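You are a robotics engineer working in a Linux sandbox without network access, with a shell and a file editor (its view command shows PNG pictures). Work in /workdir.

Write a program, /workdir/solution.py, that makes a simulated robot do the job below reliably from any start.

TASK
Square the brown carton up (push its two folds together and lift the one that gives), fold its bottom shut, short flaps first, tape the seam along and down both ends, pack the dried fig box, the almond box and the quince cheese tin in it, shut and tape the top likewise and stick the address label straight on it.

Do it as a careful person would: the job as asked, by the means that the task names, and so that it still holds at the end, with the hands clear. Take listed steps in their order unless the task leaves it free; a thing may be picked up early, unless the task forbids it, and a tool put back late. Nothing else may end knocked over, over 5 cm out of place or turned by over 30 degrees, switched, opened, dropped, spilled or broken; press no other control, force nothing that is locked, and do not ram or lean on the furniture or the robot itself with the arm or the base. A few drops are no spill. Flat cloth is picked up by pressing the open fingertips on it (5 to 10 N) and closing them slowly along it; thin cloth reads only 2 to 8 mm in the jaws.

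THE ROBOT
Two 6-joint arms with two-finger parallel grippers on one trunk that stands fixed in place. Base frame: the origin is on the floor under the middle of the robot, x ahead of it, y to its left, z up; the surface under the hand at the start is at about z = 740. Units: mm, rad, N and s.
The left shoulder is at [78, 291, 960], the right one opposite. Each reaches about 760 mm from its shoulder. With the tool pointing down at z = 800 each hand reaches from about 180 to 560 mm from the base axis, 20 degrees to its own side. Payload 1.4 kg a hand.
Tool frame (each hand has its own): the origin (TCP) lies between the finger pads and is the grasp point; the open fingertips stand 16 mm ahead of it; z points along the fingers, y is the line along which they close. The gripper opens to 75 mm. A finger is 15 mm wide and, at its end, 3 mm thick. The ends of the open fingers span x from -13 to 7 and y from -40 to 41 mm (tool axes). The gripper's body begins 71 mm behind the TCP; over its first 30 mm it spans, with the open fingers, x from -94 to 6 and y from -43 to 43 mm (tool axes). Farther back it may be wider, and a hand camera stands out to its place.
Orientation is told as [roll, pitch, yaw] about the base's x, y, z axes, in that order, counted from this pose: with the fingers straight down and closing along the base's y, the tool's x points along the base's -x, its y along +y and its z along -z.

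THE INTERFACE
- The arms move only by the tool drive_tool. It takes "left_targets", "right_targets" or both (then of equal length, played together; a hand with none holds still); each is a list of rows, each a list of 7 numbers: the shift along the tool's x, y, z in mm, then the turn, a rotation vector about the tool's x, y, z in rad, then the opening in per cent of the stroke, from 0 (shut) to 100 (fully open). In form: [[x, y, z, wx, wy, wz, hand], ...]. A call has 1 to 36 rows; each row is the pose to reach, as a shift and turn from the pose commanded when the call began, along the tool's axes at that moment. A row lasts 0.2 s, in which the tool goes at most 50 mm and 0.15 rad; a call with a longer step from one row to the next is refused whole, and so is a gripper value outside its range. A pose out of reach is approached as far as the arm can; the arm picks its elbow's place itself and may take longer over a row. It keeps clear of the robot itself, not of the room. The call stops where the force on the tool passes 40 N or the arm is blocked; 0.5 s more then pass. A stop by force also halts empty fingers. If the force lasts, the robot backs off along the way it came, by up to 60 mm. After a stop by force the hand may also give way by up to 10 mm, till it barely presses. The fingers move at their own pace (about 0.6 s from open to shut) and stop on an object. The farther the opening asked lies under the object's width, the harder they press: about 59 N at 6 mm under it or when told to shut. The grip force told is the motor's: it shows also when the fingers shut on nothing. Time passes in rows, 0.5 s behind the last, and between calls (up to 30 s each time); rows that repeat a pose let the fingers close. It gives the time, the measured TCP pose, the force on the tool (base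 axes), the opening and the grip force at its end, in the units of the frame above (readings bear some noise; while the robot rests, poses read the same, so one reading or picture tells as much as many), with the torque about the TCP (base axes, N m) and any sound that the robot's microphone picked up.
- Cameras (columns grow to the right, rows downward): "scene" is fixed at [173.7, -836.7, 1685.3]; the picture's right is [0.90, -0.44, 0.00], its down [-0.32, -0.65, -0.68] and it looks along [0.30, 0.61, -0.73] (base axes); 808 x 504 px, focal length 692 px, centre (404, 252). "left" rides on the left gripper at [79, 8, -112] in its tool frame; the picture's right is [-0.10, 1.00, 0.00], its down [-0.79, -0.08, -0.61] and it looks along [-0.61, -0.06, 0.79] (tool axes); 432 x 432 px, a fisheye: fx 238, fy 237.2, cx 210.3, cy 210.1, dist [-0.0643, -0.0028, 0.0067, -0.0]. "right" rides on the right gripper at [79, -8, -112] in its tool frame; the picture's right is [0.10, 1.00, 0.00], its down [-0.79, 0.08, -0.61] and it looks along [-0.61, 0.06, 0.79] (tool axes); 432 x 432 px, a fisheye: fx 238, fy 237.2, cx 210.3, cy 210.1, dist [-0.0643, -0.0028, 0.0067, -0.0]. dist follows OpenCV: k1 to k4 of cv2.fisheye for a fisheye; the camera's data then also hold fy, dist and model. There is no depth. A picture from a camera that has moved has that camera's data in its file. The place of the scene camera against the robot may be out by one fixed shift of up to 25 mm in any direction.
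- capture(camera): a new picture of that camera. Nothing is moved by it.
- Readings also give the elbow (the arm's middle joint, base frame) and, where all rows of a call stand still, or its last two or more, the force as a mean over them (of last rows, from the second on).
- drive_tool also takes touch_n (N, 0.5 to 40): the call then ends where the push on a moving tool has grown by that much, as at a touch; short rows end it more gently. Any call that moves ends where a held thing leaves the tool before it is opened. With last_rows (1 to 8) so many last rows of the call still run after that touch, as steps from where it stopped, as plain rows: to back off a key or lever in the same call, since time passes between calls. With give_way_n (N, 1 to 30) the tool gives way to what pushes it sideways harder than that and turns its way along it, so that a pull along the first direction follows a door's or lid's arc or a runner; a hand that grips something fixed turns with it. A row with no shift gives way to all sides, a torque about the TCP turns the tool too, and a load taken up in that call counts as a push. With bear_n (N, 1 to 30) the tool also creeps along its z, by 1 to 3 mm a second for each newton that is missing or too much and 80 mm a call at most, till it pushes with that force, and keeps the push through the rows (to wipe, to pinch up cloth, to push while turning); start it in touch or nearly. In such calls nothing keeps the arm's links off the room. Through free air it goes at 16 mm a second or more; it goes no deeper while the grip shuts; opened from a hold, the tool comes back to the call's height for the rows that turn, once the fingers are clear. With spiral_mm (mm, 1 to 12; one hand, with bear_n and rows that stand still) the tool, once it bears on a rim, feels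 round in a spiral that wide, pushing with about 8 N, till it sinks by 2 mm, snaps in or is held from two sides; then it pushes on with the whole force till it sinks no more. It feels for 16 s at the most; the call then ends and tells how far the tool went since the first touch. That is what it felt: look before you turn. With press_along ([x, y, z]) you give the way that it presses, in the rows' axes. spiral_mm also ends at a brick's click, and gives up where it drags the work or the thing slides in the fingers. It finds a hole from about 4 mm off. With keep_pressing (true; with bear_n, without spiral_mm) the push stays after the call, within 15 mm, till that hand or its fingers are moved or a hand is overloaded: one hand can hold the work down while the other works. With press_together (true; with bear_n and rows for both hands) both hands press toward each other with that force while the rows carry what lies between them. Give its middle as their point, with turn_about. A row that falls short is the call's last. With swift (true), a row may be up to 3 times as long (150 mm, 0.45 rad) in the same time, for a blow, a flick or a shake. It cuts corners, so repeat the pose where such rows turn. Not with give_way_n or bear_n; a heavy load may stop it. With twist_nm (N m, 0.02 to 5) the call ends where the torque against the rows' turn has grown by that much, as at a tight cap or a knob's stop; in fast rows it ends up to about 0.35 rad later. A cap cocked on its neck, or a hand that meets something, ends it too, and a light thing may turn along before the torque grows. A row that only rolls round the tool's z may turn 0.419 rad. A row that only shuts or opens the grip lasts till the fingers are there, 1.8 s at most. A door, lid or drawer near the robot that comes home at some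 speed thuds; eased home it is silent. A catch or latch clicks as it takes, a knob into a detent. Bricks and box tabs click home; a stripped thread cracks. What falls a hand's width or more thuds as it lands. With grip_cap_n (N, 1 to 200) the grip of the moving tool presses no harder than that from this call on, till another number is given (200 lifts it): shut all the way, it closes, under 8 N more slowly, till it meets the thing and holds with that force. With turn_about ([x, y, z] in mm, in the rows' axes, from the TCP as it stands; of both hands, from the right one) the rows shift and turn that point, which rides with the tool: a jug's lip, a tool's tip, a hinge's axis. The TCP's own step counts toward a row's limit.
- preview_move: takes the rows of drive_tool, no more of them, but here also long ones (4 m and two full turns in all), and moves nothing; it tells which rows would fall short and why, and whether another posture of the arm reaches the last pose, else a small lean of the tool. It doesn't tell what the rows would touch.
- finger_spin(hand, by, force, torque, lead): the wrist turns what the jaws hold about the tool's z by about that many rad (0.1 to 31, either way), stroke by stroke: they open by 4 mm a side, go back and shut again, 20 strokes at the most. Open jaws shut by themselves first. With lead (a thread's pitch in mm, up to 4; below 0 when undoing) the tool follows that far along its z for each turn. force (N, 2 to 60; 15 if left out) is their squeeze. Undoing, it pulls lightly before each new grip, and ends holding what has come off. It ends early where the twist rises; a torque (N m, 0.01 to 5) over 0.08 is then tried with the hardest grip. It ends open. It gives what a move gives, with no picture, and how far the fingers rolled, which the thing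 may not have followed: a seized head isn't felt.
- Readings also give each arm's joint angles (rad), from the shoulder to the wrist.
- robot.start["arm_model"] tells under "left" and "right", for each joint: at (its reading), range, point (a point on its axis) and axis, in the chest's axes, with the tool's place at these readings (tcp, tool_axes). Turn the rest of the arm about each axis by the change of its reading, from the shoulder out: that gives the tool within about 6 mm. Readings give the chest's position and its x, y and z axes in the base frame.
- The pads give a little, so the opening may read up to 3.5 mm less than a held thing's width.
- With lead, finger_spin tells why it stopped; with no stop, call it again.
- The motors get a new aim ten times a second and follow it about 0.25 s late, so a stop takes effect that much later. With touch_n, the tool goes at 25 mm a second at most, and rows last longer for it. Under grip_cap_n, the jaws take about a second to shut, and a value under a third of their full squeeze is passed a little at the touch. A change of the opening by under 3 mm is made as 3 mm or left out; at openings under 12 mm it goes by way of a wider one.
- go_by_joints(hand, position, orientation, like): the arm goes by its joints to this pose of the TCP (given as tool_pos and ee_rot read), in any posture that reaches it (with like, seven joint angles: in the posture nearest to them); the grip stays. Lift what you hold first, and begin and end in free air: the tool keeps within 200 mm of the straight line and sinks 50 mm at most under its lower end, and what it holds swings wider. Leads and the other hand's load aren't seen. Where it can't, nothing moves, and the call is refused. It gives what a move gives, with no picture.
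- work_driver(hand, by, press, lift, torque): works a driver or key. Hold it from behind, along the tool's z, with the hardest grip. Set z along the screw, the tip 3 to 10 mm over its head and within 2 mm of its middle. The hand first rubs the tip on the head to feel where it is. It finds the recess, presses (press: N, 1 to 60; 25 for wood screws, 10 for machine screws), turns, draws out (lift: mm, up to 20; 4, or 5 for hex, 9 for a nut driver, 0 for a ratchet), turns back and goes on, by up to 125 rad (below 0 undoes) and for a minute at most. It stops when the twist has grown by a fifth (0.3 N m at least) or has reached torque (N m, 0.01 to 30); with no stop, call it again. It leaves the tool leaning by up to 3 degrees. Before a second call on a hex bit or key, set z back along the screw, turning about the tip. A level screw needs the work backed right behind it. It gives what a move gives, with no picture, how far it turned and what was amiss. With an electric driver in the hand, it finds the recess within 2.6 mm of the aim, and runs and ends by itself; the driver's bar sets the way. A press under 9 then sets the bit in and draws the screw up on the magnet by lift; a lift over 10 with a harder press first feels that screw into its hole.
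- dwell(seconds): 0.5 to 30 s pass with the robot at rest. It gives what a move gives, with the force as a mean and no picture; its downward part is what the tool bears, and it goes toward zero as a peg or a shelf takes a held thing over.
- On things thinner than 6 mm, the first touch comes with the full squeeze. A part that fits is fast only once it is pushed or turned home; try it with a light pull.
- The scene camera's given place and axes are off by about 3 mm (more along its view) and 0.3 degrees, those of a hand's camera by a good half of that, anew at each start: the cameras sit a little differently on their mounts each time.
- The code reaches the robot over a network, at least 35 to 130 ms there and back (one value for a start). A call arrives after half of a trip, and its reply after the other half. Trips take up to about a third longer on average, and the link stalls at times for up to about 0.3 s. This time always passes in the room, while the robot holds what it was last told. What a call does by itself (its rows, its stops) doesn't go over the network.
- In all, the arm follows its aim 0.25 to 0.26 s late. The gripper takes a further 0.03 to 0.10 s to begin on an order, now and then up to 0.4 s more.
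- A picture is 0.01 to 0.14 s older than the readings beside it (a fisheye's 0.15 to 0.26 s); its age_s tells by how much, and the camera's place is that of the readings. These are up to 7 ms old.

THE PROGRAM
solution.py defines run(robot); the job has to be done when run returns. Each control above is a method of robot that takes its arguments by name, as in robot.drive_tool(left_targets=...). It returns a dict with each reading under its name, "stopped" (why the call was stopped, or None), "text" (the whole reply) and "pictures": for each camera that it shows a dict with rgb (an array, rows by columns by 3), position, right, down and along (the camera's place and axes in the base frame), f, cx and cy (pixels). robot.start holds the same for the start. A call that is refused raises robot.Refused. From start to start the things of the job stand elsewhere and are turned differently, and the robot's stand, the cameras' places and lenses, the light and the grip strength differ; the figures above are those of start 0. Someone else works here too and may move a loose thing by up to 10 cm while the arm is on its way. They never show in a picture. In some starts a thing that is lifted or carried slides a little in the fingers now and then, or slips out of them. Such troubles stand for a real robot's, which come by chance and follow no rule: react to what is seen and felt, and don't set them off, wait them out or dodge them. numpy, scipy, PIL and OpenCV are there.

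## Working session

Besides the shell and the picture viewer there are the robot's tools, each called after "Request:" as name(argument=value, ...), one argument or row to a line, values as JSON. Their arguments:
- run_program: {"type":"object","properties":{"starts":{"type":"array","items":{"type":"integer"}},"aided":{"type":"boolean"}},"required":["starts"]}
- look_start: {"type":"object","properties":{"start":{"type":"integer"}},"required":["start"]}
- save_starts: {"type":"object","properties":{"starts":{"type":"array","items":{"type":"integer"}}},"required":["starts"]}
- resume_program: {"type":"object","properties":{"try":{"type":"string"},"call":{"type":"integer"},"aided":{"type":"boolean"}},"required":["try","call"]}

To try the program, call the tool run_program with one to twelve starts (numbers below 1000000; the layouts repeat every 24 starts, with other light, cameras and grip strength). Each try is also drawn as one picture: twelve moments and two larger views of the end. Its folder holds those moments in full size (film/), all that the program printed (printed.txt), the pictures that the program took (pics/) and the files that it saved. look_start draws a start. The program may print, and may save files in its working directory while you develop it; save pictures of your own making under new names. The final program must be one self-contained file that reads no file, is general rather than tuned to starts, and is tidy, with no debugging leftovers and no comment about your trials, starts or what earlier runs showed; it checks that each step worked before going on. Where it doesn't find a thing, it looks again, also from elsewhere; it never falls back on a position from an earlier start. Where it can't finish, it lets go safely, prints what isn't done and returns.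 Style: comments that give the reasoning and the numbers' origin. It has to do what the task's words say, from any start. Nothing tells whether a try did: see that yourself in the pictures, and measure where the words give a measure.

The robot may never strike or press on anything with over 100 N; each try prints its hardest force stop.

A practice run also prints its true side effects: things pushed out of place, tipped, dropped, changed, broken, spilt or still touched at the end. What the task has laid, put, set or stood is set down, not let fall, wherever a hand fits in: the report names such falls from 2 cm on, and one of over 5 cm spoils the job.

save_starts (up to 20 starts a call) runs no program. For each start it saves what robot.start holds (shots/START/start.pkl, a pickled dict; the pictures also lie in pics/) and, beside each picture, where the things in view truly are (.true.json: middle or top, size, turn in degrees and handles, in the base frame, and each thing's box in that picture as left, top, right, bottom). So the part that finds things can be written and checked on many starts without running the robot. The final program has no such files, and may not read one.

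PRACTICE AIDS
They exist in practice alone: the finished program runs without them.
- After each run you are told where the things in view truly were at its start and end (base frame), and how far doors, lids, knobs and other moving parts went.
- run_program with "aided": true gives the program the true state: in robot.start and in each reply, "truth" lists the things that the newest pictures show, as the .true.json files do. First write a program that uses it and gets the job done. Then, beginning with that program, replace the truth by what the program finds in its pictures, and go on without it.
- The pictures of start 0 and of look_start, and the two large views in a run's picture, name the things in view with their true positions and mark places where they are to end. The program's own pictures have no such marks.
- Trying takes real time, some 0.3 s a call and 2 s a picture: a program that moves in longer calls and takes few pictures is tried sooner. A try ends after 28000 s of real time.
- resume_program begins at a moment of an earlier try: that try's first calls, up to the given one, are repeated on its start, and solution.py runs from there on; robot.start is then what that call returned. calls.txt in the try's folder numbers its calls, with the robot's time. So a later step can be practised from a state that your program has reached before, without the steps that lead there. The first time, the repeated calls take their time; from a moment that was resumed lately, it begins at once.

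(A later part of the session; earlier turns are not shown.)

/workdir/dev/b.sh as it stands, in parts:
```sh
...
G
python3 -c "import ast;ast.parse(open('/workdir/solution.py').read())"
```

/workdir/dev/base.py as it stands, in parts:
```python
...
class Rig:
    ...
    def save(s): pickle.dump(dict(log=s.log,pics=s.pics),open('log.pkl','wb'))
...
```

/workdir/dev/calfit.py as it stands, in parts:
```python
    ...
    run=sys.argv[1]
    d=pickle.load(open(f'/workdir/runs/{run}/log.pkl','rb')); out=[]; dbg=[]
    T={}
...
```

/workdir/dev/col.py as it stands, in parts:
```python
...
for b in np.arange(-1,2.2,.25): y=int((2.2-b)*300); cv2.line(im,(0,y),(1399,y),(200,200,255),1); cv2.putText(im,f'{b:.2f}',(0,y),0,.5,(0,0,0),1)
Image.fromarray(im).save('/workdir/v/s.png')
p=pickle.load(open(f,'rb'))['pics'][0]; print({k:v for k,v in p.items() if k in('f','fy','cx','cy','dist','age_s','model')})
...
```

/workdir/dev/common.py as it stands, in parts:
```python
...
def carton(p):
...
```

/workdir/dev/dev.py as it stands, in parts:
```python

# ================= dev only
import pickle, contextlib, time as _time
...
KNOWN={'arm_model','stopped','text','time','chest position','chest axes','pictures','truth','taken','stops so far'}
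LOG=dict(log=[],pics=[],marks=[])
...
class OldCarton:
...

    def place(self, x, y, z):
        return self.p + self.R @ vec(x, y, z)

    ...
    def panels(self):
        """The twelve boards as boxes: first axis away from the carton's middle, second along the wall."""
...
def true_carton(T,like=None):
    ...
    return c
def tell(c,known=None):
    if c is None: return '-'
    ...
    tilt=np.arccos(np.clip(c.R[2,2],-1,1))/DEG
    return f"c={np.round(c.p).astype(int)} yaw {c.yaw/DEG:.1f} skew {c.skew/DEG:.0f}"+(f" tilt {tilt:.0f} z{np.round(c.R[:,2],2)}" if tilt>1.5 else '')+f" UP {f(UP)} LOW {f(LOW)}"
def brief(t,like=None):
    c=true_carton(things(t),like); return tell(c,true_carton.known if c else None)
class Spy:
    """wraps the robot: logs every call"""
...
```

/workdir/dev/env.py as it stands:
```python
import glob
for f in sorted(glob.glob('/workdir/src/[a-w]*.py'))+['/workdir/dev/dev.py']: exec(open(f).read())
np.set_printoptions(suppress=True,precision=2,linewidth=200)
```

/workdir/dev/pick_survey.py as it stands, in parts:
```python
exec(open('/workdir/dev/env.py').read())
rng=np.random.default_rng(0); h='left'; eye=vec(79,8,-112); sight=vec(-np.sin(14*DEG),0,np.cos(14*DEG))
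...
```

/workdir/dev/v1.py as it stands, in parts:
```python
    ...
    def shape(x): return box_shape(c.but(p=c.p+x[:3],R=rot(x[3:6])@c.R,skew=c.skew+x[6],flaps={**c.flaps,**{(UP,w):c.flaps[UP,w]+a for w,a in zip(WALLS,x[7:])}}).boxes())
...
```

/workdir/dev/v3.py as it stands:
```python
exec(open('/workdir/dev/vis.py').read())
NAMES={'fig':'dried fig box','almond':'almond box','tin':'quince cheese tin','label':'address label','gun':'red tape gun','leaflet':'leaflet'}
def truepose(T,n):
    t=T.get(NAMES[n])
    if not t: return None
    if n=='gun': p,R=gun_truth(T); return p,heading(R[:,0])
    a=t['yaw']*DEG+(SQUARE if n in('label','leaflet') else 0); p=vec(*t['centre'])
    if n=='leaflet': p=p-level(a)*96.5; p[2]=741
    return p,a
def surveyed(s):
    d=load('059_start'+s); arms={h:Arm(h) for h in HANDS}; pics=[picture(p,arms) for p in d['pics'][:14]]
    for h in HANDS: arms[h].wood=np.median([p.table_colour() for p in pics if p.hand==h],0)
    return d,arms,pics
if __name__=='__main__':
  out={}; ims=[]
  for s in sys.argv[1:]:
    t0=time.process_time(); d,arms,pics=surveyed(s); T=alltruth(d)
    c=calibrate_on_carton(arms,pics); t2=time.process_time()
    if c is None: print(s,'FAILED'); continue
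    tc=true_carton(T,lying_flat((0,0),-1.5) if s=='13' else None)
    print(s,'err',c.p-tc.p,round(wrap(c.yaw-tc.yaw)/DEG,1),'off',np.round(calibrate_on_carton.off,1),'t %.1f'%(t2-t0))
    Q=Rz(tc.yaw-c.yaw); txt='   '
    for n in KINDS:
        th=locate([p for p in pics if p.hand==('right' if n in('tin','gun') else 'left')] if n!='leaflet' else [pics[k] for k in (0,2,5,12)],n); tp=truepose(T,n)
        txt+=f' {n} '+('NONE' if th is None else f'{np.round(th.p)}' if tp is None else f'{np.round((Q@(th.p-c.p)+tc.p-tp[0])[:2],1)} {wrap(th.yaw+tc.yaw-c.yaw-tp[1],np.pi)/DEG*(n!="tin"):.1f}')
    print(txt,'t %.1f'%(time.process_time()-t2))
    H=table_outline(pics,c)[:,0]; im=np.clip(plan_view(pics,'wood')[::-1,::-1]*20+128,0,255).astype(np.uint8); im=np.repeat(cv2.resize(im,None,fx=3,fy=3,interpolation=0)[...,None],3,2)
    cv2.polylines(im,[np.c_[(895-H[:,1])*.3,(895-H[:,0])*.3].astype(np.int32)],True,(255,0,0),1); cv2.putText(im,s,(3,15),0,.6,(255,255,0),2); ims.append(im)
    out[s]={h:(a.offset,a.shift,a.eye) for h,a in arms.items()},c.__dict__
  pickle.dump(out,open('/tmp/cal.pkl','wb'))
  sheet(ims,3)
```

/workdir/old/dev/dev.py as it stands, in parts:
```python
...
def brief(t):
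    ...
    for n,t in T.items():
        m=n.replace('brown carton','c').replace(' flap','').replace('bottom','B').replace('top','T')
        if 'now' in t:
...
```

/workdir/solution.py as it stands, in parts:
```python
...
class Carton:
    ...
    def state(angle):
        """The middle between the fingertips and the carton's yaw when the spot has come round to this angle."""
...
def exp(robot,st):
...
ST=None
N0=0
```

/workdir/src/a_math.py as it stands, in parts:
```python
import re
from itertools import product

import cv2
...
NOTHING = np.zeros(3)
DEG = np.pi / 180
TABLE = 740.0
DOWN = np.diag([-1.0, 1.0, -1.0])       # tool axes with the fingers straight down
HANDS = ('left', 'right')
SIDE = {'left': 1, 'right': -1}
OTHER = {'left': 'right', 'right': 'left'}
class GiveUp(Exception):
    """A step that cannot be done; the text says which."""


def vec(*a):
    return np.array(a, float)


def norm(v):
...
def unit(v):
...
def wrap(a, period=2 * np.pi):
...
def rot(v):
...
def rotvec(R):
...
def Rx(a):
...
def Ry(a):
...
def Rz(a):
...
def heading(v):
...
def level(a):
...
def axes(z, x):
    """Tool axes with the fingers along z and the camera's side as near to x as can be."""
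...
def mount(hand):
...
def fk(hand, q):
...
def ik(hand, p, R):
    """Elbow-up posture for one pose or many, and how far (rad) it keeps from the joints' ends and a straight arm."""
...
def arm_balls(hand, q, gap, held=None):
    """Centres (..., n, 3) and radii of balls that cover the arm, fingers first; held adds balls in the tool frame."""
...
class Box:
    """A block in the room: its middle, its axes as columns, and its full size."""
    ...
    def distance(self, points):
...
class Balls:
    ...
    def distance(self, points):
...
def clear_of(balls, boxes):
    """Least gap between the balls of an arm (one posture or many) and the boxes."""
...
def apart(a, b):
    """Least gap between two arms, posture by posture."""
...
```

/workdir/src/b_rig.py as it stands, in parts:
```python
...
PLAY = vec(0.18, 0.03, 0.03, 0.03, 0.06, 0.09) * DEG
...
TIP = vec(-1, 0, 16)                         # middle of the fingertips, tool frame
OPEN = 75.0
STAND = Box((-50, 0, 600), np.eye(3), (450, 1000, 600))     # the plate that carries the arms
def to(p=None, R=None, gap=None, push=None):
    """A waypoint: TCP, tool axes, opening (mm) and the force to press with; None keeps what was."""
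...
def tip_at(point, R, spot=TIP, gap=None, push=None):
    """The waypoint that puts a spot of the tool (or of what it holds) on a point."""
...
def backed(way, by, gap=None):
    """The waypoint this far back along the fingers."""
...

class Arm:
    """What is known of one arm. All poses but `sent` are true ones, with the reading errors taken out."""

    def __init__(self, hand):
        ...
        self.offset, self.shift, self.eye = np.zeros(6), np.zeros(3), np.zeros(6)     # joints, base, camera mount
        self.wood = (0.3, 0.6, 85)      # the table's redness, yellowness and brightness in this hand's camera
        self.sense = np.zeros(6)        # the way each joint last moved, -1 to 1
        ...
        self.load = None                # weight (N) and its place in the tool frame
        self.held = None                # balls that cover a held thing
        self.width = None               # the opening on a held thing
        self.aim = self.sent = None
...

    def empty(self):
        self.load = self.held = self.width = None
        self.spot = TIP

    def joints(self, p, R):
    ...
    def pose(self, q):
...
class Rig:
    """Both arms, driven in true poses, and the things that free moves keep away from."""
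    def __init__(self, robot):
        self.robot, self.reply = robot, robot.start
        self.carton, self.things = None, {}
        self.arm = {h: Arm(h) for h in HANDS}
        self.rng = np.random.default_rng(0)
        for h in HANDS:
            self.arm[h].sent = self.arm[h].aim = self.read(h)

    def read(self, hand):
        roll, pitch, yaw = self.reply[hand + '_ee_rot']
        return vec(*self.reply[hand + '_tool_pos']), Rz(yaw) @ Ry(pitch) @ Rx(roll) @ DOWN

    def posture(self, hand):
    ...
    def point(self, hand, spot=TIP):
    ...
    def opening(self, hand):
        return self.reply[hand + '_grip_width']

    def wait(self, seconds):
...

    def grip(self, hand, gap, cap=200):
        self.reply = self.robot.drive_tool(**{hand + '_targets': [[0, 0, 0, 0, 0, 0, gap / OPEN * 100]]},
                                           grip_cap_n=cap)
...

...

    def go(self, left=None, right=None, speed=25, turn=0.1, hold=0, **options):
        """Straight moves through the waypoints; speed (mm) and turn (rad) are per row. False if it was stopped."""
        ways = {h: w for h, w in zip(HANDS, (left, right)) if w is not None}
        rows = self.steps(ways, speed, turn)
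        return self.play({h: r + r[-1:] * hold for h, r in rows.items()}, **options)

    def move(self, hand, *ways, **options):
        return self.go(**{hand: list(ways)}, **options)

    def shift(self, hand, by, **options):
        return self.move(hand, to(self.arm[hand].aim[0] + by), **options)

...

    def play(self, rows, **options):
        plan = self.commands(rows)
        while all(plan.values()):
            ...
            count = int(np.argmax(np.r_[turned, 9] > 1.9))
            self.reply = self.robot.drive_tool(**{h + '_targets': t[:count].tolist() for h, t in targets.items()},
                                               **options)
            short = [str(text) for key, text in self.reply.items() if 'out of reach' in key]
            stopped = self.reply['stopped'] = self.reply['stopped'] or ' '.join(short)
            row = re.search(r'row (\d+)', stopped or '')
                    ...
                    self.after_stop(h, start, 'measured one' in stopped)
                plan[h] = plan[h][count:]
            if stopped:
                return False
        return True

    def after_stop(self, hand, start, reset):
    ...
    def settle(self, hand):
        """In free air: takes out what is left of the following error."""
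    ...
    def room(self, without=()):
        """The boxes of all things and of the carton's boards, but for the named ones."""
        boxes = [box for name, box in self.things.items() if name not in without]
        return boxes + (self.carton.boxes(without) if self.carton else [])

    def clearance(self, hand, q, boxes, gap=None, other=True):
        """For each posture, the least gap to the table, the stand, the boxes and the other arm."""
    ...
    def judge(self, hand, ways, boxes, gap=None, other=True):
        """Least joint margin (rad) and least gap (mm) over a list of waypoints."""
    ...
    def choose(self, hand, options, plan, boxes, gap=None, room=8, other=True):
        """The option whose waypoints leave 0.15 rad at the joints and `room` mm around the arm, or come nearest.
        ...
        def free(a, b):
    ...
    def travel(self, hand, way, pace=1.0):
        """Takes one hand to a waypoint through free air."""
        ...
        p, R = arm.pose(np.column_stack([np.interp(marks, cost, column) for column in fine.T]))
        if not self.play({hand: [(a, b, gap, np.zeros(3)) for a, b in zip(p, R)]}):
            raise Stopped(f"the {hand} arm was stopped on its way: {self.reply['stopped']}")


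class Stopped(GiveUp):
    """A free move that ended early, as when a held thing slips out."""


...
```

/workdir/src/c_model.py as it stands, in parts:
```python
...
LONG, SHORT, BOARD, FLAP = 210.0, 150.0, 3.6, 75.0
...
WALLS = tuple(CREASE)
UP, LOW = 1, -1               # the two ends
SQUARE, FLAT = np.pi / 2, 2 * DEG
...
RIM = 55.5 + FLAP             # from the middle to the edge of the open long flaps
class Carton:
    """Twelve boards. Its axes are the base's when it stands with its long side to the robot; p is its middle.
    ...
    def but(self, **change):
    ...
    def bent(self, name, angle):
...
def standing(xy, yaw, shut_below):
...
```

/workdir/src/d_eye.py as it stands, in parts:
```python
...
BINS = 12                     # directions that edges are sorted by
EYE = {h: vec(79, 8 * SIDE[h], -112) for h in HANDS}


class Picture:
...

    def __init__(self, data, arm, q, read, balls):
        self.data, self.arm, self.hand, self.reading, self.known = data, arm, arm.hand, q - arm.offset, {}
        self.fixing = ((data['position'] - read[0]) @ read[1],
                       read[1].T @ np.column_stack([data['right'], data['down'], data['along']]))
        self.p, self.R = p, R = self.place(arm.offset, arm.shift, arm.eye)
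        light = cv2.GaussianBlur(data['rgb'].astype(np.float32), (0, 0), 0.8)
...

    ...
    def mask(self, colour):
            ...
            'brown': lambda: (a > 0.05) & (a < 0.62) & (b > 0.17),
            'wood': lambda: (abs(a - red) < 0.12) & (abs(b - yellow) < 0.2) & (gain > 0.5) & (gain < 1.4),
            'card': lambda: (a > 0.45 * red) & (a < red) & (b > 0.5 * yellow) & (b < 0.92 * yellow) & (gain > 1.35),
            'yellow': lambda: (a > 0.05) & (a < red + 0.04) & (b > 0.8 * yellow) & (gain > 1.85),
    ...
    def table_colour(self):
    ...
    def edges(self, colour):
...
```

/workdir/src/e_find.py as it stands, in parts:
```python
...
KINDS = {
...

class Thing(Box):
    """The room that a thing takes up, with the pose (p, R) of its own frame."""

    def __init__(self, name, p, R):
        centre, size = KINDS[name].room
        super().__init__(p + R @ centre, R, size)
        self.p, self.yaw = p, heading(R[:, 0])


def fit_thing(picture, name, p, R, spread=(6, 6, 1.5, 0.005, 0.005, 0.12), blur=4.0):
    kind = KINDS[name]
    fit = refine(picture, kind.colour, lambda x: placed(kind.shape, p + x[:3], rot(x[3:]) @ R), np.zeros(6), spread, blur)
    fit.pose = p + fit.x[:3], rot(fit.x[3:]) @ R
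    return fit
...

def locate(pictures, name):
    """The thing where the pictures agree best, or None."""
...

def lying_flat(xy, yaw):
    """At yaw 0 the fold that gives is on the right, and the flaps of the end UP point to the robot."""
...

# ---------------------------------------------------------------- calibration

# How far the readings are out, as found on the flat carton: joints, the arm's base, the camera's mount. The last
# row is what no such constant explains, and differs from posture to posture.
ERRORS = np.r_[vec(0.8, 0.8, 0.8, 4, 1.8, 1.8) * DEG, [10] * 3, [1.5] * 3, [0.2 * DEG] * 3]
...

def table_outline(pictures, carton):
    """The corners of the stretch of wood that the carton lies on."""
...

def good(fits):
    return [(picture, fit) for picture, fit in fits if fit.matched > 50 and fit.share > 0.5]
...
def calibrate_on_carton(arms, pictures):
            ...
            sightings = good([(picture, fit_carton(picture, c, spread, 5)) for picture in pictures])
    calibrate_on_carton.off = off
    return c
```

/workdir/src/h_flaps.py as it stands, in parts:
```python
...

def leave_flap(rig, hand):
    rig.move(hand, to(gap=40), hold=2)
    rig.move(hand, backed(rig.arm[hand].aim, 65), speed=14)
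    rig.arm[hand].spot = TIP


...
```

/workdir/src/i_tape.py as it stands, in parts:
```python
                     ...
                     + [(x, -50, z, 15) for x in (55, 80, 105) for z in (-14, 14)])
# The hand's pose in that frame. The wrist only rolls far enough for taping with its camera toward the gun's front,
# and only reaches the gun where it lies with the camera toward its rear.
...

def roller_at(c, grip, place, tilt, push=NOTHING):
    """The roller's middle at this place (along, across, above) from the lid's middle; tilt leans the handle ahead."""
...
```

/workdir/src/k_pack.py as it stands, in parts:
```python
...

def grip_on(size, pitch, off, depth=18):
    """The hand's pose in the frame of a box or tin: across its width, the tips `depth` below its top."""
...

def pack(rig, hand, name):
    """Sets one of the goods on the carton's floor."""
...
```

```bash
cd /workdir && export OMP_NUM_THREADS=1 && cp -r src old/src_059 && cp dev/dev.py old/dev_059.py && python3 - <<'E'
import re
def sub(p,*pairs):
    s=open(p).read()
    for a,b in zip(pairs[::2],pairs[1::2]):
        assert a in s,(p,a); s=s.replace(a,b)
    open(p,'w').write(s)
def cut(p,a,b=None,new=''):
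    s=open(p).read(); i=s.index(a); j=s.index(b,i) if b else len(s); open(p,'w').write(s[:i]+new+s[j:])
sub('src/a_math.py','''    """A step that cannot be done; the text says which."""
''','''    """A step that cannot be done; the text says which."""


class Retry(GiveUp):
    """A step that went wrong, or whose thing was moved, and that may work when begun again."""
''','''import re
from itertools''','''import re
from functools import wraps
from itertools''')
sub('src/c_model.py','''    def place(self, x, y, z):''','''    def levelled(self):
        """The same carton resting truly on the table, as it does whatever a picture makes it seem."""
        up = self.R[:, abs(self.R[2]).argmax()]
        c = self.but(R=rot(np.cross(up * np.sign(up[2]), Z)) @ self.R)
        return c.but(p=c.p + Z * (TABLE - min(box.corners()[:, 2].min() for box in c.boxes())))

    def place(self, x, y, z):''')
cut('src/b_rig.py','\n\nclass Stopped(GiveUp):')
sub('src/b_rig.py',
'''        if not self.play({hand: [(a, b, gap, np.zeros(3)) for a, b in zip(p, R)]}):
            raise Stopped(f"the {hand} arm was stopped on its way: {self.reply['stopped']}")
''','''        self.play({hand: [(a, b, gap, NOTHING) for a, b in zip(p, R)]})

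    def come(self, hand, way):
        """Travels to a waypoint and comes to rest exactly there."""
        self.travel(hand, way)
        self.settle(hand)

    def rest(self, *hands):
        """Takes the hands to their own sides, above all things and out of each other's way."""
        for hand in hands:
            place = vec(310, 330 * SIDE[hand], 985)
            if norm(self.arm[hand].aim[0] - place) > 30:
                self.travel(hand, to(place, DOWN, self.arm[hand].gap if self.arm[hand].width else OPEN))

    def back_off(self, hand):
        """After trouble: stops pressing, lets go of any flap, and takes the straight way out that has most room."""
        arm = self.arm[hand]
        if arm.width and self.opening(hand) < arm.width - 8:
            if arm.holding in self.things:        # it has slipped out, and is looked for under the hand first
                thing = self.things[arm.holding]
                below = self.point(hand, arm.load[1])
                self.things[arm.holding] = thing.at(vec(*below[:2], thing.p[2]), thing.yaw)
            arm.empty()
        elif arm.width and not arm.holding:
            arm.empty()
            self.grip(hand, 35)
        arm.trim, (p, R) = np.zeros(6), self.at(hand)
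        ways = [[to(p + unit(d) * far, R) for far in (15, 35, 60)]
                for d in [Z, -R[:, 2]] + [lift * Z + level(a) for lift in (0.3, 1.5) for a in np.arange(8) * np.pi / 4]]
        room = lambda way: sum(min(self.judge(hand, [w], self.room())[1], 30) for w in way)
        if self.clearance(hand, self.posture(hand), self.room()) < 15 or arm.push.any():
            self.move(hand, to(push=NOTHING), max(ways, key=room)[-1], speed=10)


def persistent(step):
    """Lets a step begin again when it meets trouble. Each step starts from what was last seen."""
    @wraps(step)
    def tries(rig, *args):
        for _ in range(5):
            try:
                return step(rig, *args)
            except Retry as trouble:
                last = trouble
                recover(rig)
        raise GiveUp(str(last))
    return tries


def recover(rig):
    for hand in HANDS * 2:
        try:
            rig.back_off(hand)
        except Retry:
            pass              # a hand that is stopped again gets its second turn
''',
'''        self.held = None                # balls that cover a held thing
''','''        self.holding = self.held = None     # a held thing's name, and balls that cover it
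''',
"self.load = self.held = self.width = None","self.load = self.holding = self.held = self.width = None",
'''        self.carton, self.things = None, {}
''','''        self.carton, self.table, self.things = None, None, {}
''',
'''            self.arm[h].sent = self.arm[h].aim = self.read(h)
''','''            self.arm[h].sent = self.arm[h].aim = p, R = self.read(h)
            self.arm[h].fixing = (self.reply['pictures'][h]['position'] - p) @ R, R.T @ camera_axes(self.reply['pictures'][h])
''',
'''        self.wood = (''','''        self.fixing = None              # the camera's place and axes in the tool frame, as told
        self.wood = (''',
'''class Arm:''','''def camera_axes(data):
    return np.column_stack([data['right'], data['down'], data['along']])


class Arm:''',
'''are per row. False if it was stopped."""''','''are per row."""''',
'''        return self.play({h: r + r[-1:] * hold for h, r in rows.items()}, **options)''','''        self.play({h: r + r[-1:] * hold for h, r in rows.items()})''',
"speed=25, turn=0.1, hold=0, **options):","speed=25, turn=0.1, hold=0):",
"return self.go(**{hand: list(ways)}, **options)","self.go(**{hand: list(ways)}, **options)",
"return self.move(hand, to(self.arm[hand].aim[0] + by), **options)","self.move(hand, to(self.arm[hand].aim[0] + by), **options)",
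"    def play(self, rows, **options):\n",'''    def play(self, rows):\n        """Sends the rows. A stop ends the step, but for the robot's notice that something has left an empty hand."""\n''',
'''for h, t in targets.items()},
                                               **options)''','''for h, t in targets.items()})''',
"stopped = self.reply['stopped'] = self.reply['stopped'] or ' '.join(short)","stopped = self.reply['stopped'] or ' '.join(short)",
'''                plan[h] = plan[h][count:]
            if stopped:
                return False
        return True
''','''                plan[h] = plan[h][min(last + 1, len(plan[h]) - 1) if stopped else count:]
            if 'left the tool' in stopped and not any(self.arm[h].width for h in plan):
                return self.play({h: [entry[3] for entry in plan[h]] for h in plan})
            if stopped:
                raise Retry(stopped)
''',
"re.search(r'row (\\d+)', stopped or '')","re.search(r'row (\\d+)', stopped)",
'''        boxes = [box for name, box in self.things.items() if name not in without]
''','''        without = [*without, *(arm.holding for arm in self.arm.values())]
        boxes = [box for name, box in self.things.items() if name not in without]
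''',
'''        """The boxes of all things and of the carton's boards, but for the named ones."""''','''        """The boxes of the carton's boards and of all things on the table, but for the named ones."""''',
'''    def grip(self, hand, gap, cap=200):''','''    def check_grip(self, hand, what):
        """The pads give, so a held thing reads up to 3.5 mm narrower than it is."""
        if not -min(6, 0.8 * self.arm[hand].width) < self.opening(hand) - self.arm[hand].width < 5:
            raise Retry(f'the {what} is not in the {hand} hand')

    def grip(self, hand, gap, cap=200):''')
cut('src/d_eye.py','    def __init__(self, data, arm, q, read, balls):','        self.p, self.R = p, R','''    def __init__(self, data, arm, reading, balls):
        self.data, self.arm, self.hand, self.reading, self.known = data, arm, arm.hand, reading, {}
''')
sub('src/d_eye.py','self.fixing','self.arm.fixing','''EYE = {h: vec(79, 8 * SIDE[h], -112) for h in HANDS}
''','',
"""            'wood': lambda: (abs(a - red) < 0.12) & (abs(b - yellow) < 0.2) & (gain > 0.5) & (gain < 1.4),
""","""            'wood': lambda: (a > 0.55 * red) & (b > 0.4 * yellow),
""")
cut('src/e_find.py','def table_outline(','def good(','''def table_top(pictures):
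    """The robot stands square to the table, so its edges are where the rows and columns of wooden cells end."""
    wood = plan_view(pictures, 'wood') > 1
    x = CELLS[wood.sum(1) > 25, 0, 0]
    y = CELLS[0, wood[CELLS[:, 0, 0] < 600].sum(0) > 6, 1]
    return Box(((x.min() + 1000) / 2, (y.min() + y.max()) / 2, TABLE), np.eye(3), (1000 - x.min(), np.ptp(y), 2000))


''')
cut('src/e_find.py','class Thing(Box):','def fit_thing(','''class Thing(Box):
    """The room that a thing on the table takes up, with the place p and the yaw of its own frame."""

    def __init__(self, name, p, yaw):
        centre, size = KINDS[name].room
        super().__init__(p + Rz(yaw) @ centre, Rz(yaw), size)
        self.name, self.p, self.yaw = name, p, yaw

    def at(self, p, yaw):
        return Thing(self.name, p, yaw)


''')
cut('src/e_find.py','def locate(','def lying_flat(','''def locate(pictures, name, last=None):
    """The thing where the pictures agree best, or None. last is where it was seen before."""
    kind = KINDS[name]
    known = [(vec(*last.p[:2], kind.height), last.R)] if last else []
    fits = [fit_thing(picture, name, *pose, blur=5) for picture in pictures for pose in known + guesses(picture, name)]
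    fits = [fit for fit in fits if fit.matched > 0.3 * len(kind.shape[0]) / (3 if kind.shape[2] else 1) and fit.share > 0.6]
    if not fits:
        return None
    agree = lambda a: [b for b in fits if norm(a.pose[0] - b.pose[0]) < 15]
    best = max(max(map(agree, fits), key=lambda group: sum(fit.score for fit in group)), key=lambda fit: fit.score)
    p, yaw = best.pose[0], heading(best.pose[1][:, 0])
    return Thing(name, p, yaw if name == 'gun' else wrap(yaw, np.pi))


''')
sub('src/e_find.py','''    calibrate_on_carton.off = off
    return c
''','''    return c if np.median(off) < 2 else None
''','''

# ---------------------------------------------------------------- calibration
''','''

def swing(picture, c, wall):
    """The carton with this upper flap at the angle that fits the picture best."""
    others = c.boxes([(UP, wall)])

    def score(angle):
        points, tangents, flap = box_shape([c.bent(wall, angle).panels()[UP, wall]])
        seen = visible(picture, 'brown', points, tangents, others + flap)
        uv, normal, weight = picture.trace(points[seen], tangents[seen])
        return weight @ (np.exp(-picture.misses('brown', uv, normal)[1] / 8) - 0.35) - 2 * abs(angle - c.flaps[UP, wall])

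    return c.bent(wall, max(np.arange(-12, 112, 3) * DEG, key=score))


def carton_in(picture, c, flaps=()):
    """The carton in a picture, near c or up to 11 cm away, or None. The named flaps may stand at any angle."""
    c, shut = c.levelled(), min(c.flaps[UP, w] for w in WALLS) > 85 * DEG
    spread = [6, 6, 2, 0.012, 0.012, 0.04] + ([] if shut or c.skew < 2 * FLAT else [0.06] + [0.06] * 4)
    fit = fit_carton(picture, c, spread, 6)
    if fit.share < 0.65:
        wide = search_carton(picture, c, 110, 0.6, 10, spread)
        fit = wide if wide.score > 1.25 * max(fit.score, 0) + 8 else fit
    for wall in flaps:
        fit = fit_carton(picture, swing(picture, fit.carton, wall), np.multiply(spread, 0.6), 3)
    return fit if fit.matched > 40 and fit.share > 0.5 else None


# ---------------------------------------------------------------- calibration
''')
E
cat > src/f_look.py <<'E'


# ---------------------------------------------------------------- looking

# Postures that see the table's middle with each joint at widely different angles, which tells their errors apart.
# The last one looks at the arm's own side.
SURVEY = np.array([[0.81, 0.85, 0.87, 1.3, 1.89, 0.57], [0.05, -0.24, 2.65, 0.05, 0.96, 1.11],
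                   [0.08, 0.9, 1.1, 1.32, 0.95, 1.65], [0.13, 0.53, 1.26, 1.32, 0.96, -1.5],
                   [1.04, 0.29, 2.01, 0.54, 2.02, -1.7], [1.14, 0.45, 1.91, 1.12, 2.49, -0.48],
                   [-0.15, 0.0, 1.75, 1.0, 1.5, 0.0]])
OWNER = {'fig': 'left', 'almond': 'left', 'label': 'left', 'leaflet': 'right', 'tin': 'right', 'gun': 'right'}


def snap(rig, hand):
    arm, data = rig.arm[hand], rig.robot.capture(camera=hand)['pictures'][hand]
    R = camera_axes(data) @ arm.fixing[1].T
    reading = ik(hand, data['position'] - R @ arm.fixing[0], R)[0] - PLAY * arm.sense
    centres, radii = zip(*(rig.arm[h].balls(rig.posture(h), rig.opening(h)) for h in HANDS))
    return Picture(data, arm, reading, (np.vstack(centres), np.concatenate(radii)))


def view(rig, hand, target, side, distance):
    """A picture of the target, from as near to this side and distance as the arm allows."""
    # The fingers fill the lower half of the picture, so the target is put 20 degrees above its middle.
    arm, sight = rig.arm[hand], vec(-np.sin(18 * DEG), 0, np.cos(18 * DEG))
    wish = axes(-unit(side), Z + 0.3 * unit(mount(hand) - target) * vec(1, 1, 0))
    gap = arm.gap if arm.width else OPEN

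    def plan(a, b, roll, scale):
        ray = wish @ rot(vec(a, b, 0)) @ Rz(roll)
        R = ray @ axes(sight, X).T
        return [to(target - ray[:, 2] * distance * scale - R @ arm.fixing[0], R, gap)]

    options = [(np.hypot(a, b) / 120 + abs(roll) / 900 + abs(scale - 1), a * DEG, b * DEG, roll * DEG, scale)
               for a, b, roll, scale in product(range(-45, 46, 15), range(-45, 46, 15), range(-180, 180, 45), (1, 0.8, 1.2))]
    rig.travel(hand, *plan(*rig.choose(hand, options, plan, rig.room(), gap, room=25)[1]))
    rig.wait(0.5)
    return snap(rig, hand)


def survey(rig):
    """Calibrates the arms and finds everything. Till then the hands keep above 90 mm and away from the back."""
    rig.things = {'low': Box((600, 0, TABLE), np.eye(3), (900, 1400, 180)), 'back': Box((900, 0, 800), np.eye(3), (520, 1400, 460))}
    rig.travel('left', to(*fk('left', SURVEY[-1])))
    for aside in (0, 0.2, -0.2):
        pictures = []
        for hand in ('right', 'left'):
            for q in SURVEY:
                rig.travel(hand, to(*rig.arm[hand].pose(q + vec(aside, 0, 0, 0, 0, 0)), OPEN))
                rig.wait(0.5)
                pictures.append(snap(rig, hand))
            rig.arm[hand].wood = np.median([picture.table_colour() for picture in pictures[-len(SURVEY):]], 0)
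        rig.carton = calibrate_on_carton(rig.arm, pictures)
        for hand in HANDS:
            rig.arm[hand].aim = rig.at(hand)
        if rig.carton:
            break
    else:
        raise GiveUp('the flat carton was not found')
    rig.table = table_top(pictures)
    found = {name: locate([picture for picture in pictures if picture.hand == OWNER[name]], name) for name in KINDS}
    for name in KINDS:
        found[name] = found[name] or locate([picture for picture in pictures if picture.hand != OWNER[name]], name)
        if not found[name] and name != 'leaflet':
            found[name] = search(rig, OWNER[name], name, vec(480, 300 * SIDE[OWNER[name]], TABLE))
    found['leaflet'] = found['leaflet'] or rig.things['back']
    rig.things = found


def search(rig, hand, name, near):
    """Looks for a thing from above this place, then over the rest of the table."""
    side = SIDE[hand]
    for target in (near, vec(400, 400 * side, TABLE), vec(620, 300 * side, TABLE), vec(480, 0, TABLE)):
        thing = locate([view(rig, hand, target, vec(-0.3, 0, 1), 290)], name)
        if thing:
            return thing
    raise GiveUp(f'the {name} was not found')


def find(rig, hand, name):
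    """Finds a thing anew from where the hand is. The step begins again if it no longer lies as planned for."""
    last = rig.things[name]
    thing = locate([snap(rig, hand)], name, last)
    if not thing:
        way = to(*rig.arm[hand].aim, rig.arm[hand].gap)
        thing = search(rig, hand, name, last.p)
    else:
        way = None
    turn = 0 if name == 'tin' else wrap(thing.yaw - last.yaw, 2 * np.pi if name == 'gun' else np.pi)
    rig.things[name] = thing.at(thing.p, last.yaw + turn)
    if norm(thing.p - last.p) > 20 or abs(turn) > 12 * DEG:
        raise Retry(f'the {name} keeps being moved')
    if way:
        rig.come(hand, way)
    return rig.things[name]


def look(rig, hand, *flaps):
    """Finds the carton anew from where the hand is, or else from other sides. The named flaps have been moved."""
    c = rig.carton
    fit = carton_in(snap(rig, hand), c, flaps)
    for side in (vec(-0.6, 0.8 * SIDE[hand], 0.9), vec(-0.9, 0.1 * SIDE[hand], 0.8), vec(0, SIDE[hand], 0.7)):
        if fit:
            break
        picture = view(rig, hand, c.p, side, 350)
        fit = carton_in(picture, c, flaps) or fallen(picture, c)
    if not fit:
        raise GiveUp('the carton was not found again')
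    rig.carton = fit.carton
    return rig.carton


def fallen(picture, c):
    return None


def confirm(rig, hand, *flaps):
    """The last look before a touch. The step begins again if the carton no longer stands as planned for."""
    before, way = rig.carton, to(*rig.arm[hand].aim, rig.arm[hand].gap)
    c = look(rig, hand, *flaps)
    if (norm(c.p - before.p) > 20 or norm(rotvec(c.R @ before.R.T)) > 8 * DEG
            or any(abs(c.flaps[UP, w] - before.flaps[UP, w]) > 20 * DEG for w in flaps)):
        raise Retry('the carton keeps being moved')
    if norm(rig.arm[hand].aim[0] - way[0]) > 1:
        rig.come(hand, way)
    return c
E
cat > src/g_start.py <<'E'


# ---------------------------------------------------------------- making room

# The carton is worked on in the middle, where both hands reach; nothing loose stays here.
WORK_ZONE = Box((480, -75, TABLE), np.eye(3), (400, 490, 400))


def outline(boxes):
    return np.vstack([box_shape([box])[0][::3] for box in boxes])


def crowding(points, boxes, room):
    """0 if the points keep this far off all boxes, 1 if they touch one, and more if they lie in it."""
    return max(0.0, 1 - min(box.distance(points).min() for box in boxes) / room)


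def overhang(rig, points, margin):
    return max(0.0, 1 + rig.table.distance(points).max() / margin)


def grip_on(size, pitch, off, tilt=0.0):
    """The hand's pose in the frame of a box or tin: across its width, with the tips 16 mm below its top."""
    R = Rx(tilt) @ axes(vec(np.sin(pitch), 0, -np.cos(pitch)), X)
    return vec(off, 0, size[2] / 2 - 16) - R @ TIP, R


def on_thing(thing, grip, above=0.0, gap=None):
    return to(thing.p + thing.R @ grip[0] + Z * above, thing.R @ grip[1], gap)


def carry(rig, hand, name, grip):
    """Tells the arm what it holds: its width, its weight, and balls that cover it."""
    arm, inside = rig.arm[hand], lambda p: (p - grip[0]) @ grip[1]
    if name == 'gun':
        balls, arm.width, arm.load, arm.spot = GUN_BALLS, HANDLE_WIDTH, (5, inside(vec(0, -15, 0))), inside(ROLLER)
    else:
        x, y, r = GOODS[name] / 2
        balls = np.array([(a, b, 0, r + 2) for a in np.linspace(r - x, x - r, 4) for b in (r - y, y - r)])
        arm.width, arm.load = 2 * y, (1.5, inside(NOTHING))
    arm.holding, arm.held = name, np.c_[inside(balls[:, :3]), balls[:, 3]]


def opening_for(name):
    return 50 if name == 'gun' else OPEN


def take(rig, hand, name, grip):
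    """Lifts a thing off the table. The card boxes and the tin get half the grip that the gun needs."""
    rig.come(hand, on_thing(rig.things[name], grip, 70, opening_for(name)))
    thing = find(rig, hand, name)
    rig.move(hand, on_thing(thing, grip, 45), on_thing(thing, grip), speed=12, hold=1)
    rig.grip(hand, 0, 200 if name == 'gun' else 30)
    carry(rig, hand, name, grip)
    try:
        rig.check_grip(hand, name)
    except Retry:
        rig.arm[hand].empty()
        rig.grip(hand, opening_for(name))
        rig.move(hand, on_thing(thing, grip, 70), speed=12)
        raise
    rig.move(hand, on_thing(thing, grip, 40), speed=10, hold=1)
    rig.check_grip(hand, name)


def put(rig, hand, thing, grip):
    """Sets the held thing down where `thing` says. The arm takes off its weight before the fingers open."""
    rig.travel(hand, on_thing(thing, grip, 40))
    rig.check_grip(hand, thing.name)
    rig.settle(hand)
    rig.move(hand, on_thing(thing, grip, 1), speed=7)
    rig.arm[hand].empty()
    rig.move(hand, to(), hold=1)
    rig.grip(hand, opening_for(thing.name))
    rig.things[thing.name] = thing
    rig.move(hand, on_thing(thing, grip, 70), speed=20)


def both_ends(thing):
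    """A box looks the same from both ends, a tin from all sides."""
    return [thing.at(thing.p, thing.yaw + turn * DEG) for turn in range(0, 360, 20 if thing.name == 'tin' else 180)]


@persistent
def set_aside(rig, name, keep_out):
    """Moves one of the goods, unless it lies outside these boxes and so that the hand can take it for packing."""
    hand, size, packing = OWNER[name], GOODS[name], packing_grip(name)
    others, now = rig.room([name]), rig.things[name]
    fixed = [box for key, box in rig.things.items() if key != name]
    reach = lambda thing, grip: [on_thing(thing, grip, 70), on_thing(thing, grip)]

    def cost(thing):
        points = outline([thing])
        return crowding(points, keep_out, 20) + crowding(points, fixed, 45) / 2 + overhang(rig, points, 15)

    if cost(now) < 0.3 and rig.choose(hand, [(0, t) for t in both_ends(now)], lambda t: reach(t, packing), others, OPEN,
                                      other=False)[0] > 0.7:
        return
    options = [(abs(pitch) / 150 + abs(off) / 200 + abs(tilt) / 40, thing, grip_on(size, pitch * DEG, off, tilt * DEG))
               for thing, pitch, off, tilt in product(both_ends(now), (0, -15, 15, -30), (0, -20, 20), (0, -10, 10))
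               if name != 'tin' or not (off or tilt)]
    rig.things[name], grip = rig.choose(hand, options, reach, others, OPEN, other=False)[1]
    options = []
    for x, y, turn in product(range(290, 541, 25), range(210, 621, 25), (-60, -30, 0, 30, 60)):
        p = vec(x, y * SIDE[hand], KINDS[name].height)
        thing = now.at(p, heading(mount(hand) - p) + turn * DEG)
        options.append((cost(thing) + norm(p - now.p) / 3000 + abs(turn) / 1000, thing))
    place, = rig.choose(hand, options, lambda t: reach(t, packing) + reach(t, grip), others, OPEN, other=False)[1]
    take(rig, hand, name, grip)
    put(rig, hand, place, grip)


# ---------------------------------------------------------------- squaring the carton up

def flat_yaw(c):
    return heading(-c.R[:, 2])


def flat_room(c):
    """The room that squaring takes: the carton flat, and with its left wall rising and leaning over."""
    return [box for skew in (FLAT, SQUARE, 135 * DEG) for box in raised(c, skew).boxes()]


def raised(c, skew):
    """The carton at another skew, with the wall on the table staying where it is."""
    return c.but(skew=skew, p=c.p + c.wall('near')[0] - c.but(skew=skew).wall('near')[0])


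def flat_place(rig):
    """Where the flat carton is squared: its flaps' edge on the table, in reach of both hands, off the fixed things."""
    fixed = [rig.things[name] for name in ('label', 'leaflet', 'gun')]
    points = outline(flat_room(lying_flat((0, 0), 0)))[::2]

    def cost(x, y):
        moved = points + vec(x, y, 0)
        return (crowding(moved, fixed, 30) + overhang(rig, moved[moved[:, 2] < TABLE + 5], 12)
                + np.hypot(x - 470, y + 120) / 400)

    return lying_flat(min(product(range(430, 511, 10), range(-180, -79, 10)), key=lambda xy: cost(*xy)), 0)


def flat_way(rig, goal):
    """The flat carton's poses on its way to the goal, by a bend that keeps it on the table and off the fixed things."""
    c, fixed = rig.carton, [rig.things[name] for name in ('label', 'leaflet', 'gun')]
    turn, rim = wrap(flat_yaw(goal) - flat_yaw(c)), outline([Box(NOTHING, np.eye(3), (2 * RIM, LONG + SHORT, 1))])

    def poses(bend):
        return [(c.p + (goal.p - c.p) * t + bend * np.sin(np.pi * t), flat_yaw(c) + turn * t) for t in np.linspace(0, 1, 7)]

    def cost(bend):
        return norm(bend) / 200 + sum(crowding(p + rim @ Rz(yaw).T, fixed, 20) for p, yaw in poses(bend))

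    return poses(min((vec(x, y, 0) for x, y in product((0, -20, -40, -60), (0, -30, 30))), key=cost))


@persistent
def drag_flat(rig, goal):
    """Slides the flat carton with one open hand on it: the tips grip three times as well as the table does."""
    def ways(spot, roll, lean, *stages):
        R = Rz(roll) @ DOWN @ Ry(-lean)
        return [tip_at(p + Rz(yaw) @ spot + Z * height, Rz(yaw) @ R, TIP, OPEN, push) for (p, yaw), height, push in stages]

    path, top = flat_way(rig, goal), BOARD + SHORT / 2 * np.sin(FLAT)
    options = [(np.hypot(x, y + 25) / 400 + lean / 100, vec(x, y, top), roll * DEG, lean * DEG)
               for x, y, roll, lean in product((0, -45, 45), (-25, -75), range(-180, 180, 30), (0, 12, 24))]
    plan = lambda *o: ways(*o, (path[0], 60, None), (path[-1], 60, None), *[(pose, 0, -10 * Z) for pose in path[::2]])
    plans = {h: rig.choose(h, options, plan, list(rig.things.values()), OPEN, other=False) for h in HANDS}
    hand = 'right' if plans['right'][0] > plans['left'][0] - 0.2 else 'left'
    how = plans[hand][1]
    rig.rest(OTHER[hand])
    rig.come(hand, *ways(*how, (path[0], 60, None)))
    confirm(rig, hand)
    path = flat_way(rig, goal)
    rig.move(hand, *ways(*how, (path[0], 10, None)), speed=15)
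    rig.move(hand, *ways(*how, (path[0], 0, None), (path[0], -1, -10 * Z)), speed=4)
    # The table's friction, 0.27 of the 13 N on it, is pushed for in advance: the soft wrist would trail by 15 mm.
    drags = [(b, -1, -10 * Z + 3 * (b[0] - a[0]) / max(norm(b[0] - a[0]), 8)) for a, b in zip(path, path[1:])]
    rig.move(hand, *ways(*how, *drags), speed=8, turn=0.05, hold=1)
    rig.carton = goal
    rig.move(hand, *ways(*how, (path[-1], 0, NOTHING), (path[-1], 90, None)), speed=15, hold=1)
    look(rig, hand)


@persistent
def square(rig):
    """Opens the flat carton. Its creases are too stiff for a push between the folds alone, so the left hand pins the
    lower layer while the right one lifts the fold that gives and pushes it toward the other.

    The walls spring back by 55 degrees, so they are taken to their stop at 135.
    """
    def frame():
        """Origin on the lower wall's inner face, at the fold that stays; x away, y left, z up."""
        c = rig.carton
        A = c.R @ Ry(SQUARE)
        return c.wall('near')[0] + A @ vec(0, LONG / 2, BOARD / 2), A

    # The long flap below stands out 3.5 mm beyond the short one on it. The shut tips' far corner goes onto that lip.
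    corner, heel = vec(-3, 2.5, 16), vec(-3, -14.5, 16)

    def pin(ahead, height, lean, push=None):
        p, A = frame()
        R = A @ axes(vec(np.sin(lean), 0, -np.cos(lean)), Y)
        return tip_at(p + A @ vec(ahead - RIM, -120, height), R, corner, 0, None if push is None else A @ push)

    def fold(angle, radius, out, lean, swing):
        """The fingers, 25 mm apart, take the fold between them and swing so that the camera passes the left hand."""
        (p, A), late = frame(), np.clip(angle / (60 * DEG) - 1, 0, 1)
        R = A @ Rz(20 * DEG * late + swing) @ Rx(lean) @ Rz(-25 * DEG * late) @ DOWN
        return tip_at(p + A @ vec(-110, -LONG - radius * np.cos(angle), radius * np.sin(angle) - out), R, heel, 25)

    first = rig.carton.skew - FLAT
    arc = [(a, 141 if a < 100 * DEG else 136, 3.5) for a in np.arange(first + 5 * DEG, 137 * DEG, 5 * DEG)]
    things = list(rig.things.values())
    rig.arm['left'].spot, rig.arm['right'].spot = corner, heel
    lean, = rig.choose('left', [(abs(a - 40) / 50, a * DEG) for a in (30, 35, 40, 45)],
                       lambda a: [pin(0, 50, a), pin(0, 12, a, -14 * Z)], things, 0, room=5, other=False)[1]
    how = rig.choose('right', [(abs(a - 35) / 50 + abs(b) / 60, a * DEG, b * DEG) for a, b in product((25, 35), (0, -10, 10))],
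                     lambda *o: [fold(first, 162, -8, *o)] + [fold(*a, *o) for a in arc[2::4]], things, 25, other=False)[1]
    rig.come('right', fold(first, 162, -70, *how))
    confirm(rig, 'right')
    rig.move('right', fold(first, 162, -8, *how), speed=12)
    seen = rig.carton
    rig.come('left', pin(-8, 40, lean))
    confirm(rig, 'left')
    # The tips come in level with the upper layer's edge and go 3 mm too far: they or the carton give way.
    rig.move('left', pin(-8, 4.5, lean), speed=8)
    rig.settle('left')
    rig.move('left', pin(6.5, 4.5, lean), speed=3, hold=1)
    rig.move('left', pin(5, 0, lean), pin(4, -0.5, lean, vec(2, 0, -14)), speed=2, hold=1)
    rig.carton = seen
    rig.move('right', fold(first, 158, 5.5, *how), fold(first, 141, 5.5, *how), speed=3, hold=1)
    rig.move('right', *[fold(*a, *how) for a in arc[:7]], speed=4)
    rig.move('right', *[fold(*a, *how) for a in arc[6:]], speed=8, hold=2)
    rig.move('right', *[fold(a * DEG, 136, 3.5, *how) for a in range(130, 80, -5)], speed=10)
    A = frame()[1]
    rig.shift('right', A @ vec(0, -15, 50), speed=12)
    rig.carton = raised(seen, 80 * DEG)
    rig.move('left', to(push=NOTHING), to(rig.arm['left'].aim[0] + A @ vec(-40, 0, 50)), speed=12, hold=1)
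    for hand in HANDS:
        rig.arm[hand].spot = TIP
    picture = snap(rig, 'left')
    fits = [carton_in(picture, raised(seen, skew * DEG)) for skew in (80, 60, 40, 2)]
    rig.carton = max((fit for fit in fits if fit), key=lambda fit: fit.score, default=rig).carton
    if rig.carton.skew < 62 * DEG:
        raise Retry('the carton does not stay square')


@persistent
def stand_up(rig, xy, yaw):
    """Lifts the lying carton by its upper long flap and stands it on its other end. The flap hardly bends."""
    hand, things = 'right', list(rig.things.values())
    goal = standing(xy, yaw, False).but(skew=rig.carton.skew)

    def ways(tilt, lean):
        # A level hand is too near the shoulder, so it comes slanting down and the carton tips up into the grip.
        c = rig.carton
        start, end = (flap_hold(k, 'far', -1, -3 * DEG, lean) for k in (c, goal))
        R0 = flap_hold(c, 'far', -1, -tilt, lean)[1]
        corners = (np.vstack([box.corners() for box in c.boxes()]) - start[0]) @ start[1]
        path = [to(start[0] + c.R[:, 2] * 48, R0, 50), to(start[0], R0), to(start[0] + 8 * Z, R0), to(start[0] + 58 * Z, R0)]
        for t in np.linspace(0, 1, 9)[1:]:
            p, R = start[0] + (end[0] - start[0]) * t, R0 @ rot(rotvec(R0.T @ end[1]) * t)
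            path.append(to(vec(*p[:2], TABLE + 28 - (corners @ R[2]).min()), R))
        return path + [end, flap_hold(goal, 'far', -1, 0, lean)]

    options = [(abs(tilt - 25) / 60 + abs(lean - 52) / 100, tilt * DEG, lean * DEG)
               for tilt, lean in product((20, 25, 30), (40, 46, 52, 58, 64))]
    rig.arm[hand].spot = NOTHING
    how = rig.choose(hand, options, ways, things, 50, other=False)[1]
    rig.rest('left')
    rig.come(hand, ways(*how)[0])
    confirm(rig, hand)
    path = ways(*how)
    rig.move(hand, path[1], speed=10)
    rig.move(hand, to(path[2][0], gap=0), hold=4)
    rig.arm[hand].width = BOARD
    rig.move(hand, *path[3:-2], speed=12, turn=0.08, hold=1)
    rig.carton = goal
    rig.move(hand, *path[-2:], speed=5, turn=0.06, hold=1)
    leave_flap(rig, hand)
    look(rig, hand)


def open_carton(rig):
    """Clears the middle of the table, brings the flat carton there, squares it up and stands it bottom up."""
    home = park_gun(rig)
    goal = flat_place(rig)
    swept = [Box(p, Rz(yaw), (2 * RIM + 30, LONG + SHORT + 30, 200)) for p, yaw in flat_way(rig, goal)]
    fold = Box(goal.p - vec(110, 185, 0), np.eye(3), (120, 90, 200))          # where the right hand comes down
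    for name in sorted(GOODS, key=lambda name: -abs(rig.things[name].p[1])):
        set_aside(rig, name, swept + [WORK_ZONE, fold])
    for _ in range(3):
        if norm(rig.carton.p - goal.p) > 15 or abs(wrap(flat_yaw(rig.carton))) > 5 * DEG:
            drag_flat(rig, goal)
    square(rig)
    stand_up(rig, vec(430, 0), -8 * DEG)
    return home
E
python3 - <<'E'
def sub(p,*pairs):
    s=open(p).read()
    for a,b in zip(pairs[::2],pairs[1::2]):
        assert a in s,(p,a); s=s.replace(a,b)
    open(p,'w').write(s)
def cut(p,a,b=None,new=''):
    s=open(p).read(); i=s.index(a); j=s.index(b,i) if b else len(s); open(p,'w').write(s[:i]+new+s[j:])
cut('/workdir/src/i_tape.py',"# The hand's pose in that frame.",'def roller_at(','''

def gun_grip(along, lean, camera):
    """The hand's pose in that frame, across the handle; camera is 1 toward the gun's front and -1 toward its rear."""
    return vec(along, HANDLE_Y, -6), axes(vec(np.sin(lean), 0, -np.cos(lean)), camera * X)


# The wrist only rolls far enough for taping with its camera toward the gun's front, and only reaches a gun that
# points away from the robot with the camera toward its rear. So the gun is parked crosswise and taken anew there.
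WORK = gun_grip(-80, 0, 1)


@persistent
def park_gun(rig):
    """Returns where the gun lay, and the grip that takes it back there."""
    reach = lambda thing, grip: [on_thing(thing, grip, 70), on_thing(thing, grip)]
    gun, others = rig.things['gun'], rig.room(['gun'])
    options = [((-95 - along) / 100 + lean / 150, gun_grip(along, lean * DEG, -1))
               for along, lean in product((-95, -110, -125), (0, 8, 16, 24, 32, 40))]
    grip, = rig.choose('right', options, lambda grip: reach(gun, grip), others, 50, room=5)[1]
    options = []
    for x, y, turn in product(range(360, 561, 25), range(-660, -449, 25), (70, 85, 100)):
        yaw = heading(vec(x, y, 0) - mount('right')) + turn * DEG
        place = gun.at(vec(x, y, GUN_HEIGHT) - Rz(yaw) @ vec(-90, HANDLE_Y, 0), yaw)
        points = outline([place])
        # It leaves the tin room beside the work zone; only its roll has to be on the table.
        options.append((crowding(points, [WORK_ZONE], 130) + crowding(points, others, 30) + overhang(rig, place.p[None], 80), place))
    place, = rig.choose('right', options, lambda t: reach(t, grip) + reach(t, WORK), others, 50, room=5)[1]
    take(rig, 'right', 'gun', grip)
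    gun = rig.things['gun']
    put(rig, 'right', place, grip)
    return gun, grip


''')
cut('/workdir/src/k_pack.py','def grip_on(','def pack(','''def packing_grip(name):
    return grip_on(GOODS[name], PITCH, 0 if name == 'tin' else OFF_MIDDLE + PLACES[name][1] * SIDE[OWNER[name]])


''')
sub('/workdir/src/h_flaps.py',"""def leave_flap(rig, hand):
    rig.move(hand, to(gap=40), hold=2)
    rig.move(hand, backed(rig.arm[hand].aim, 65), speed=14)
    rig.arm[hand].spot = TIP
""","""def leave_flap(rig, hand):
    rig.arm[hand].empty()
    rig.move(hand, to(gap=40), hold=2)
    rig.move(hand, backed(rig.arm[hand].aim, 65), speed=14, hold=1)
""")
E
python3 - <<'E'
s=open('/workdir/dev/dev.py').read()
head=s[:s.index('class Spy:')]
open('/workdir/dev/dev.py','w').write(head+'''NAMES={'fig':'dried fig box','almond':'almond box','tin':'quince cheese tin','label':'address label','gun':'red tape gun','leaflet':'leaflet'}
def gun_truth(T):
    t=T['red tape gun']; R=Rz(t['yaw']*DEG); return vec(*t['centre'])+R@vec(36.5,8,0),R
def truepose(T,n):
    t=T.get(NAMES[n])
    if not t: return None
    if n=='gun': p,R=gun_truth(T); return p,heading(R[:,0])
    a=t['yaw']*DEG+(SQUARE if n in('label','leaflet') else 0); p=vec(*t['centre'])
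    if n=='leaflet': p=p-level(a)*96.5; p[2]=741
    return p,a
class Spy:
    """wraps the robot: logs every call"""
    def __init__(s,robot): s.robot=robot; s.start=robot.start; s.Refused=robot.Refused; s.n=0; s.truth={}; s.t=0
    def __getattr__(s,name):
        def call(**kw):
            r=getattr(s.robot,name)(**kw); s.n+=1; s.t=r.get('time',s.t)
            LOG['log'].append(dict(name=name,n=s.n,r={k:v for k,v in r.items() if k not in('pictures','truth','text')},kw={k:v for k,v in kw.items() if 'targets' not in k}))
            for k in r:
                if (k not in KNOWN and not k.startswith(('left','right','stopped'))) or 'short' in k or 'out of reach' in k:
                    if r[k] not in('rip','rip, rip'): print(f'   >> #{s.n} t={s.t:.0f}',k,':',str(r[k])[:160])
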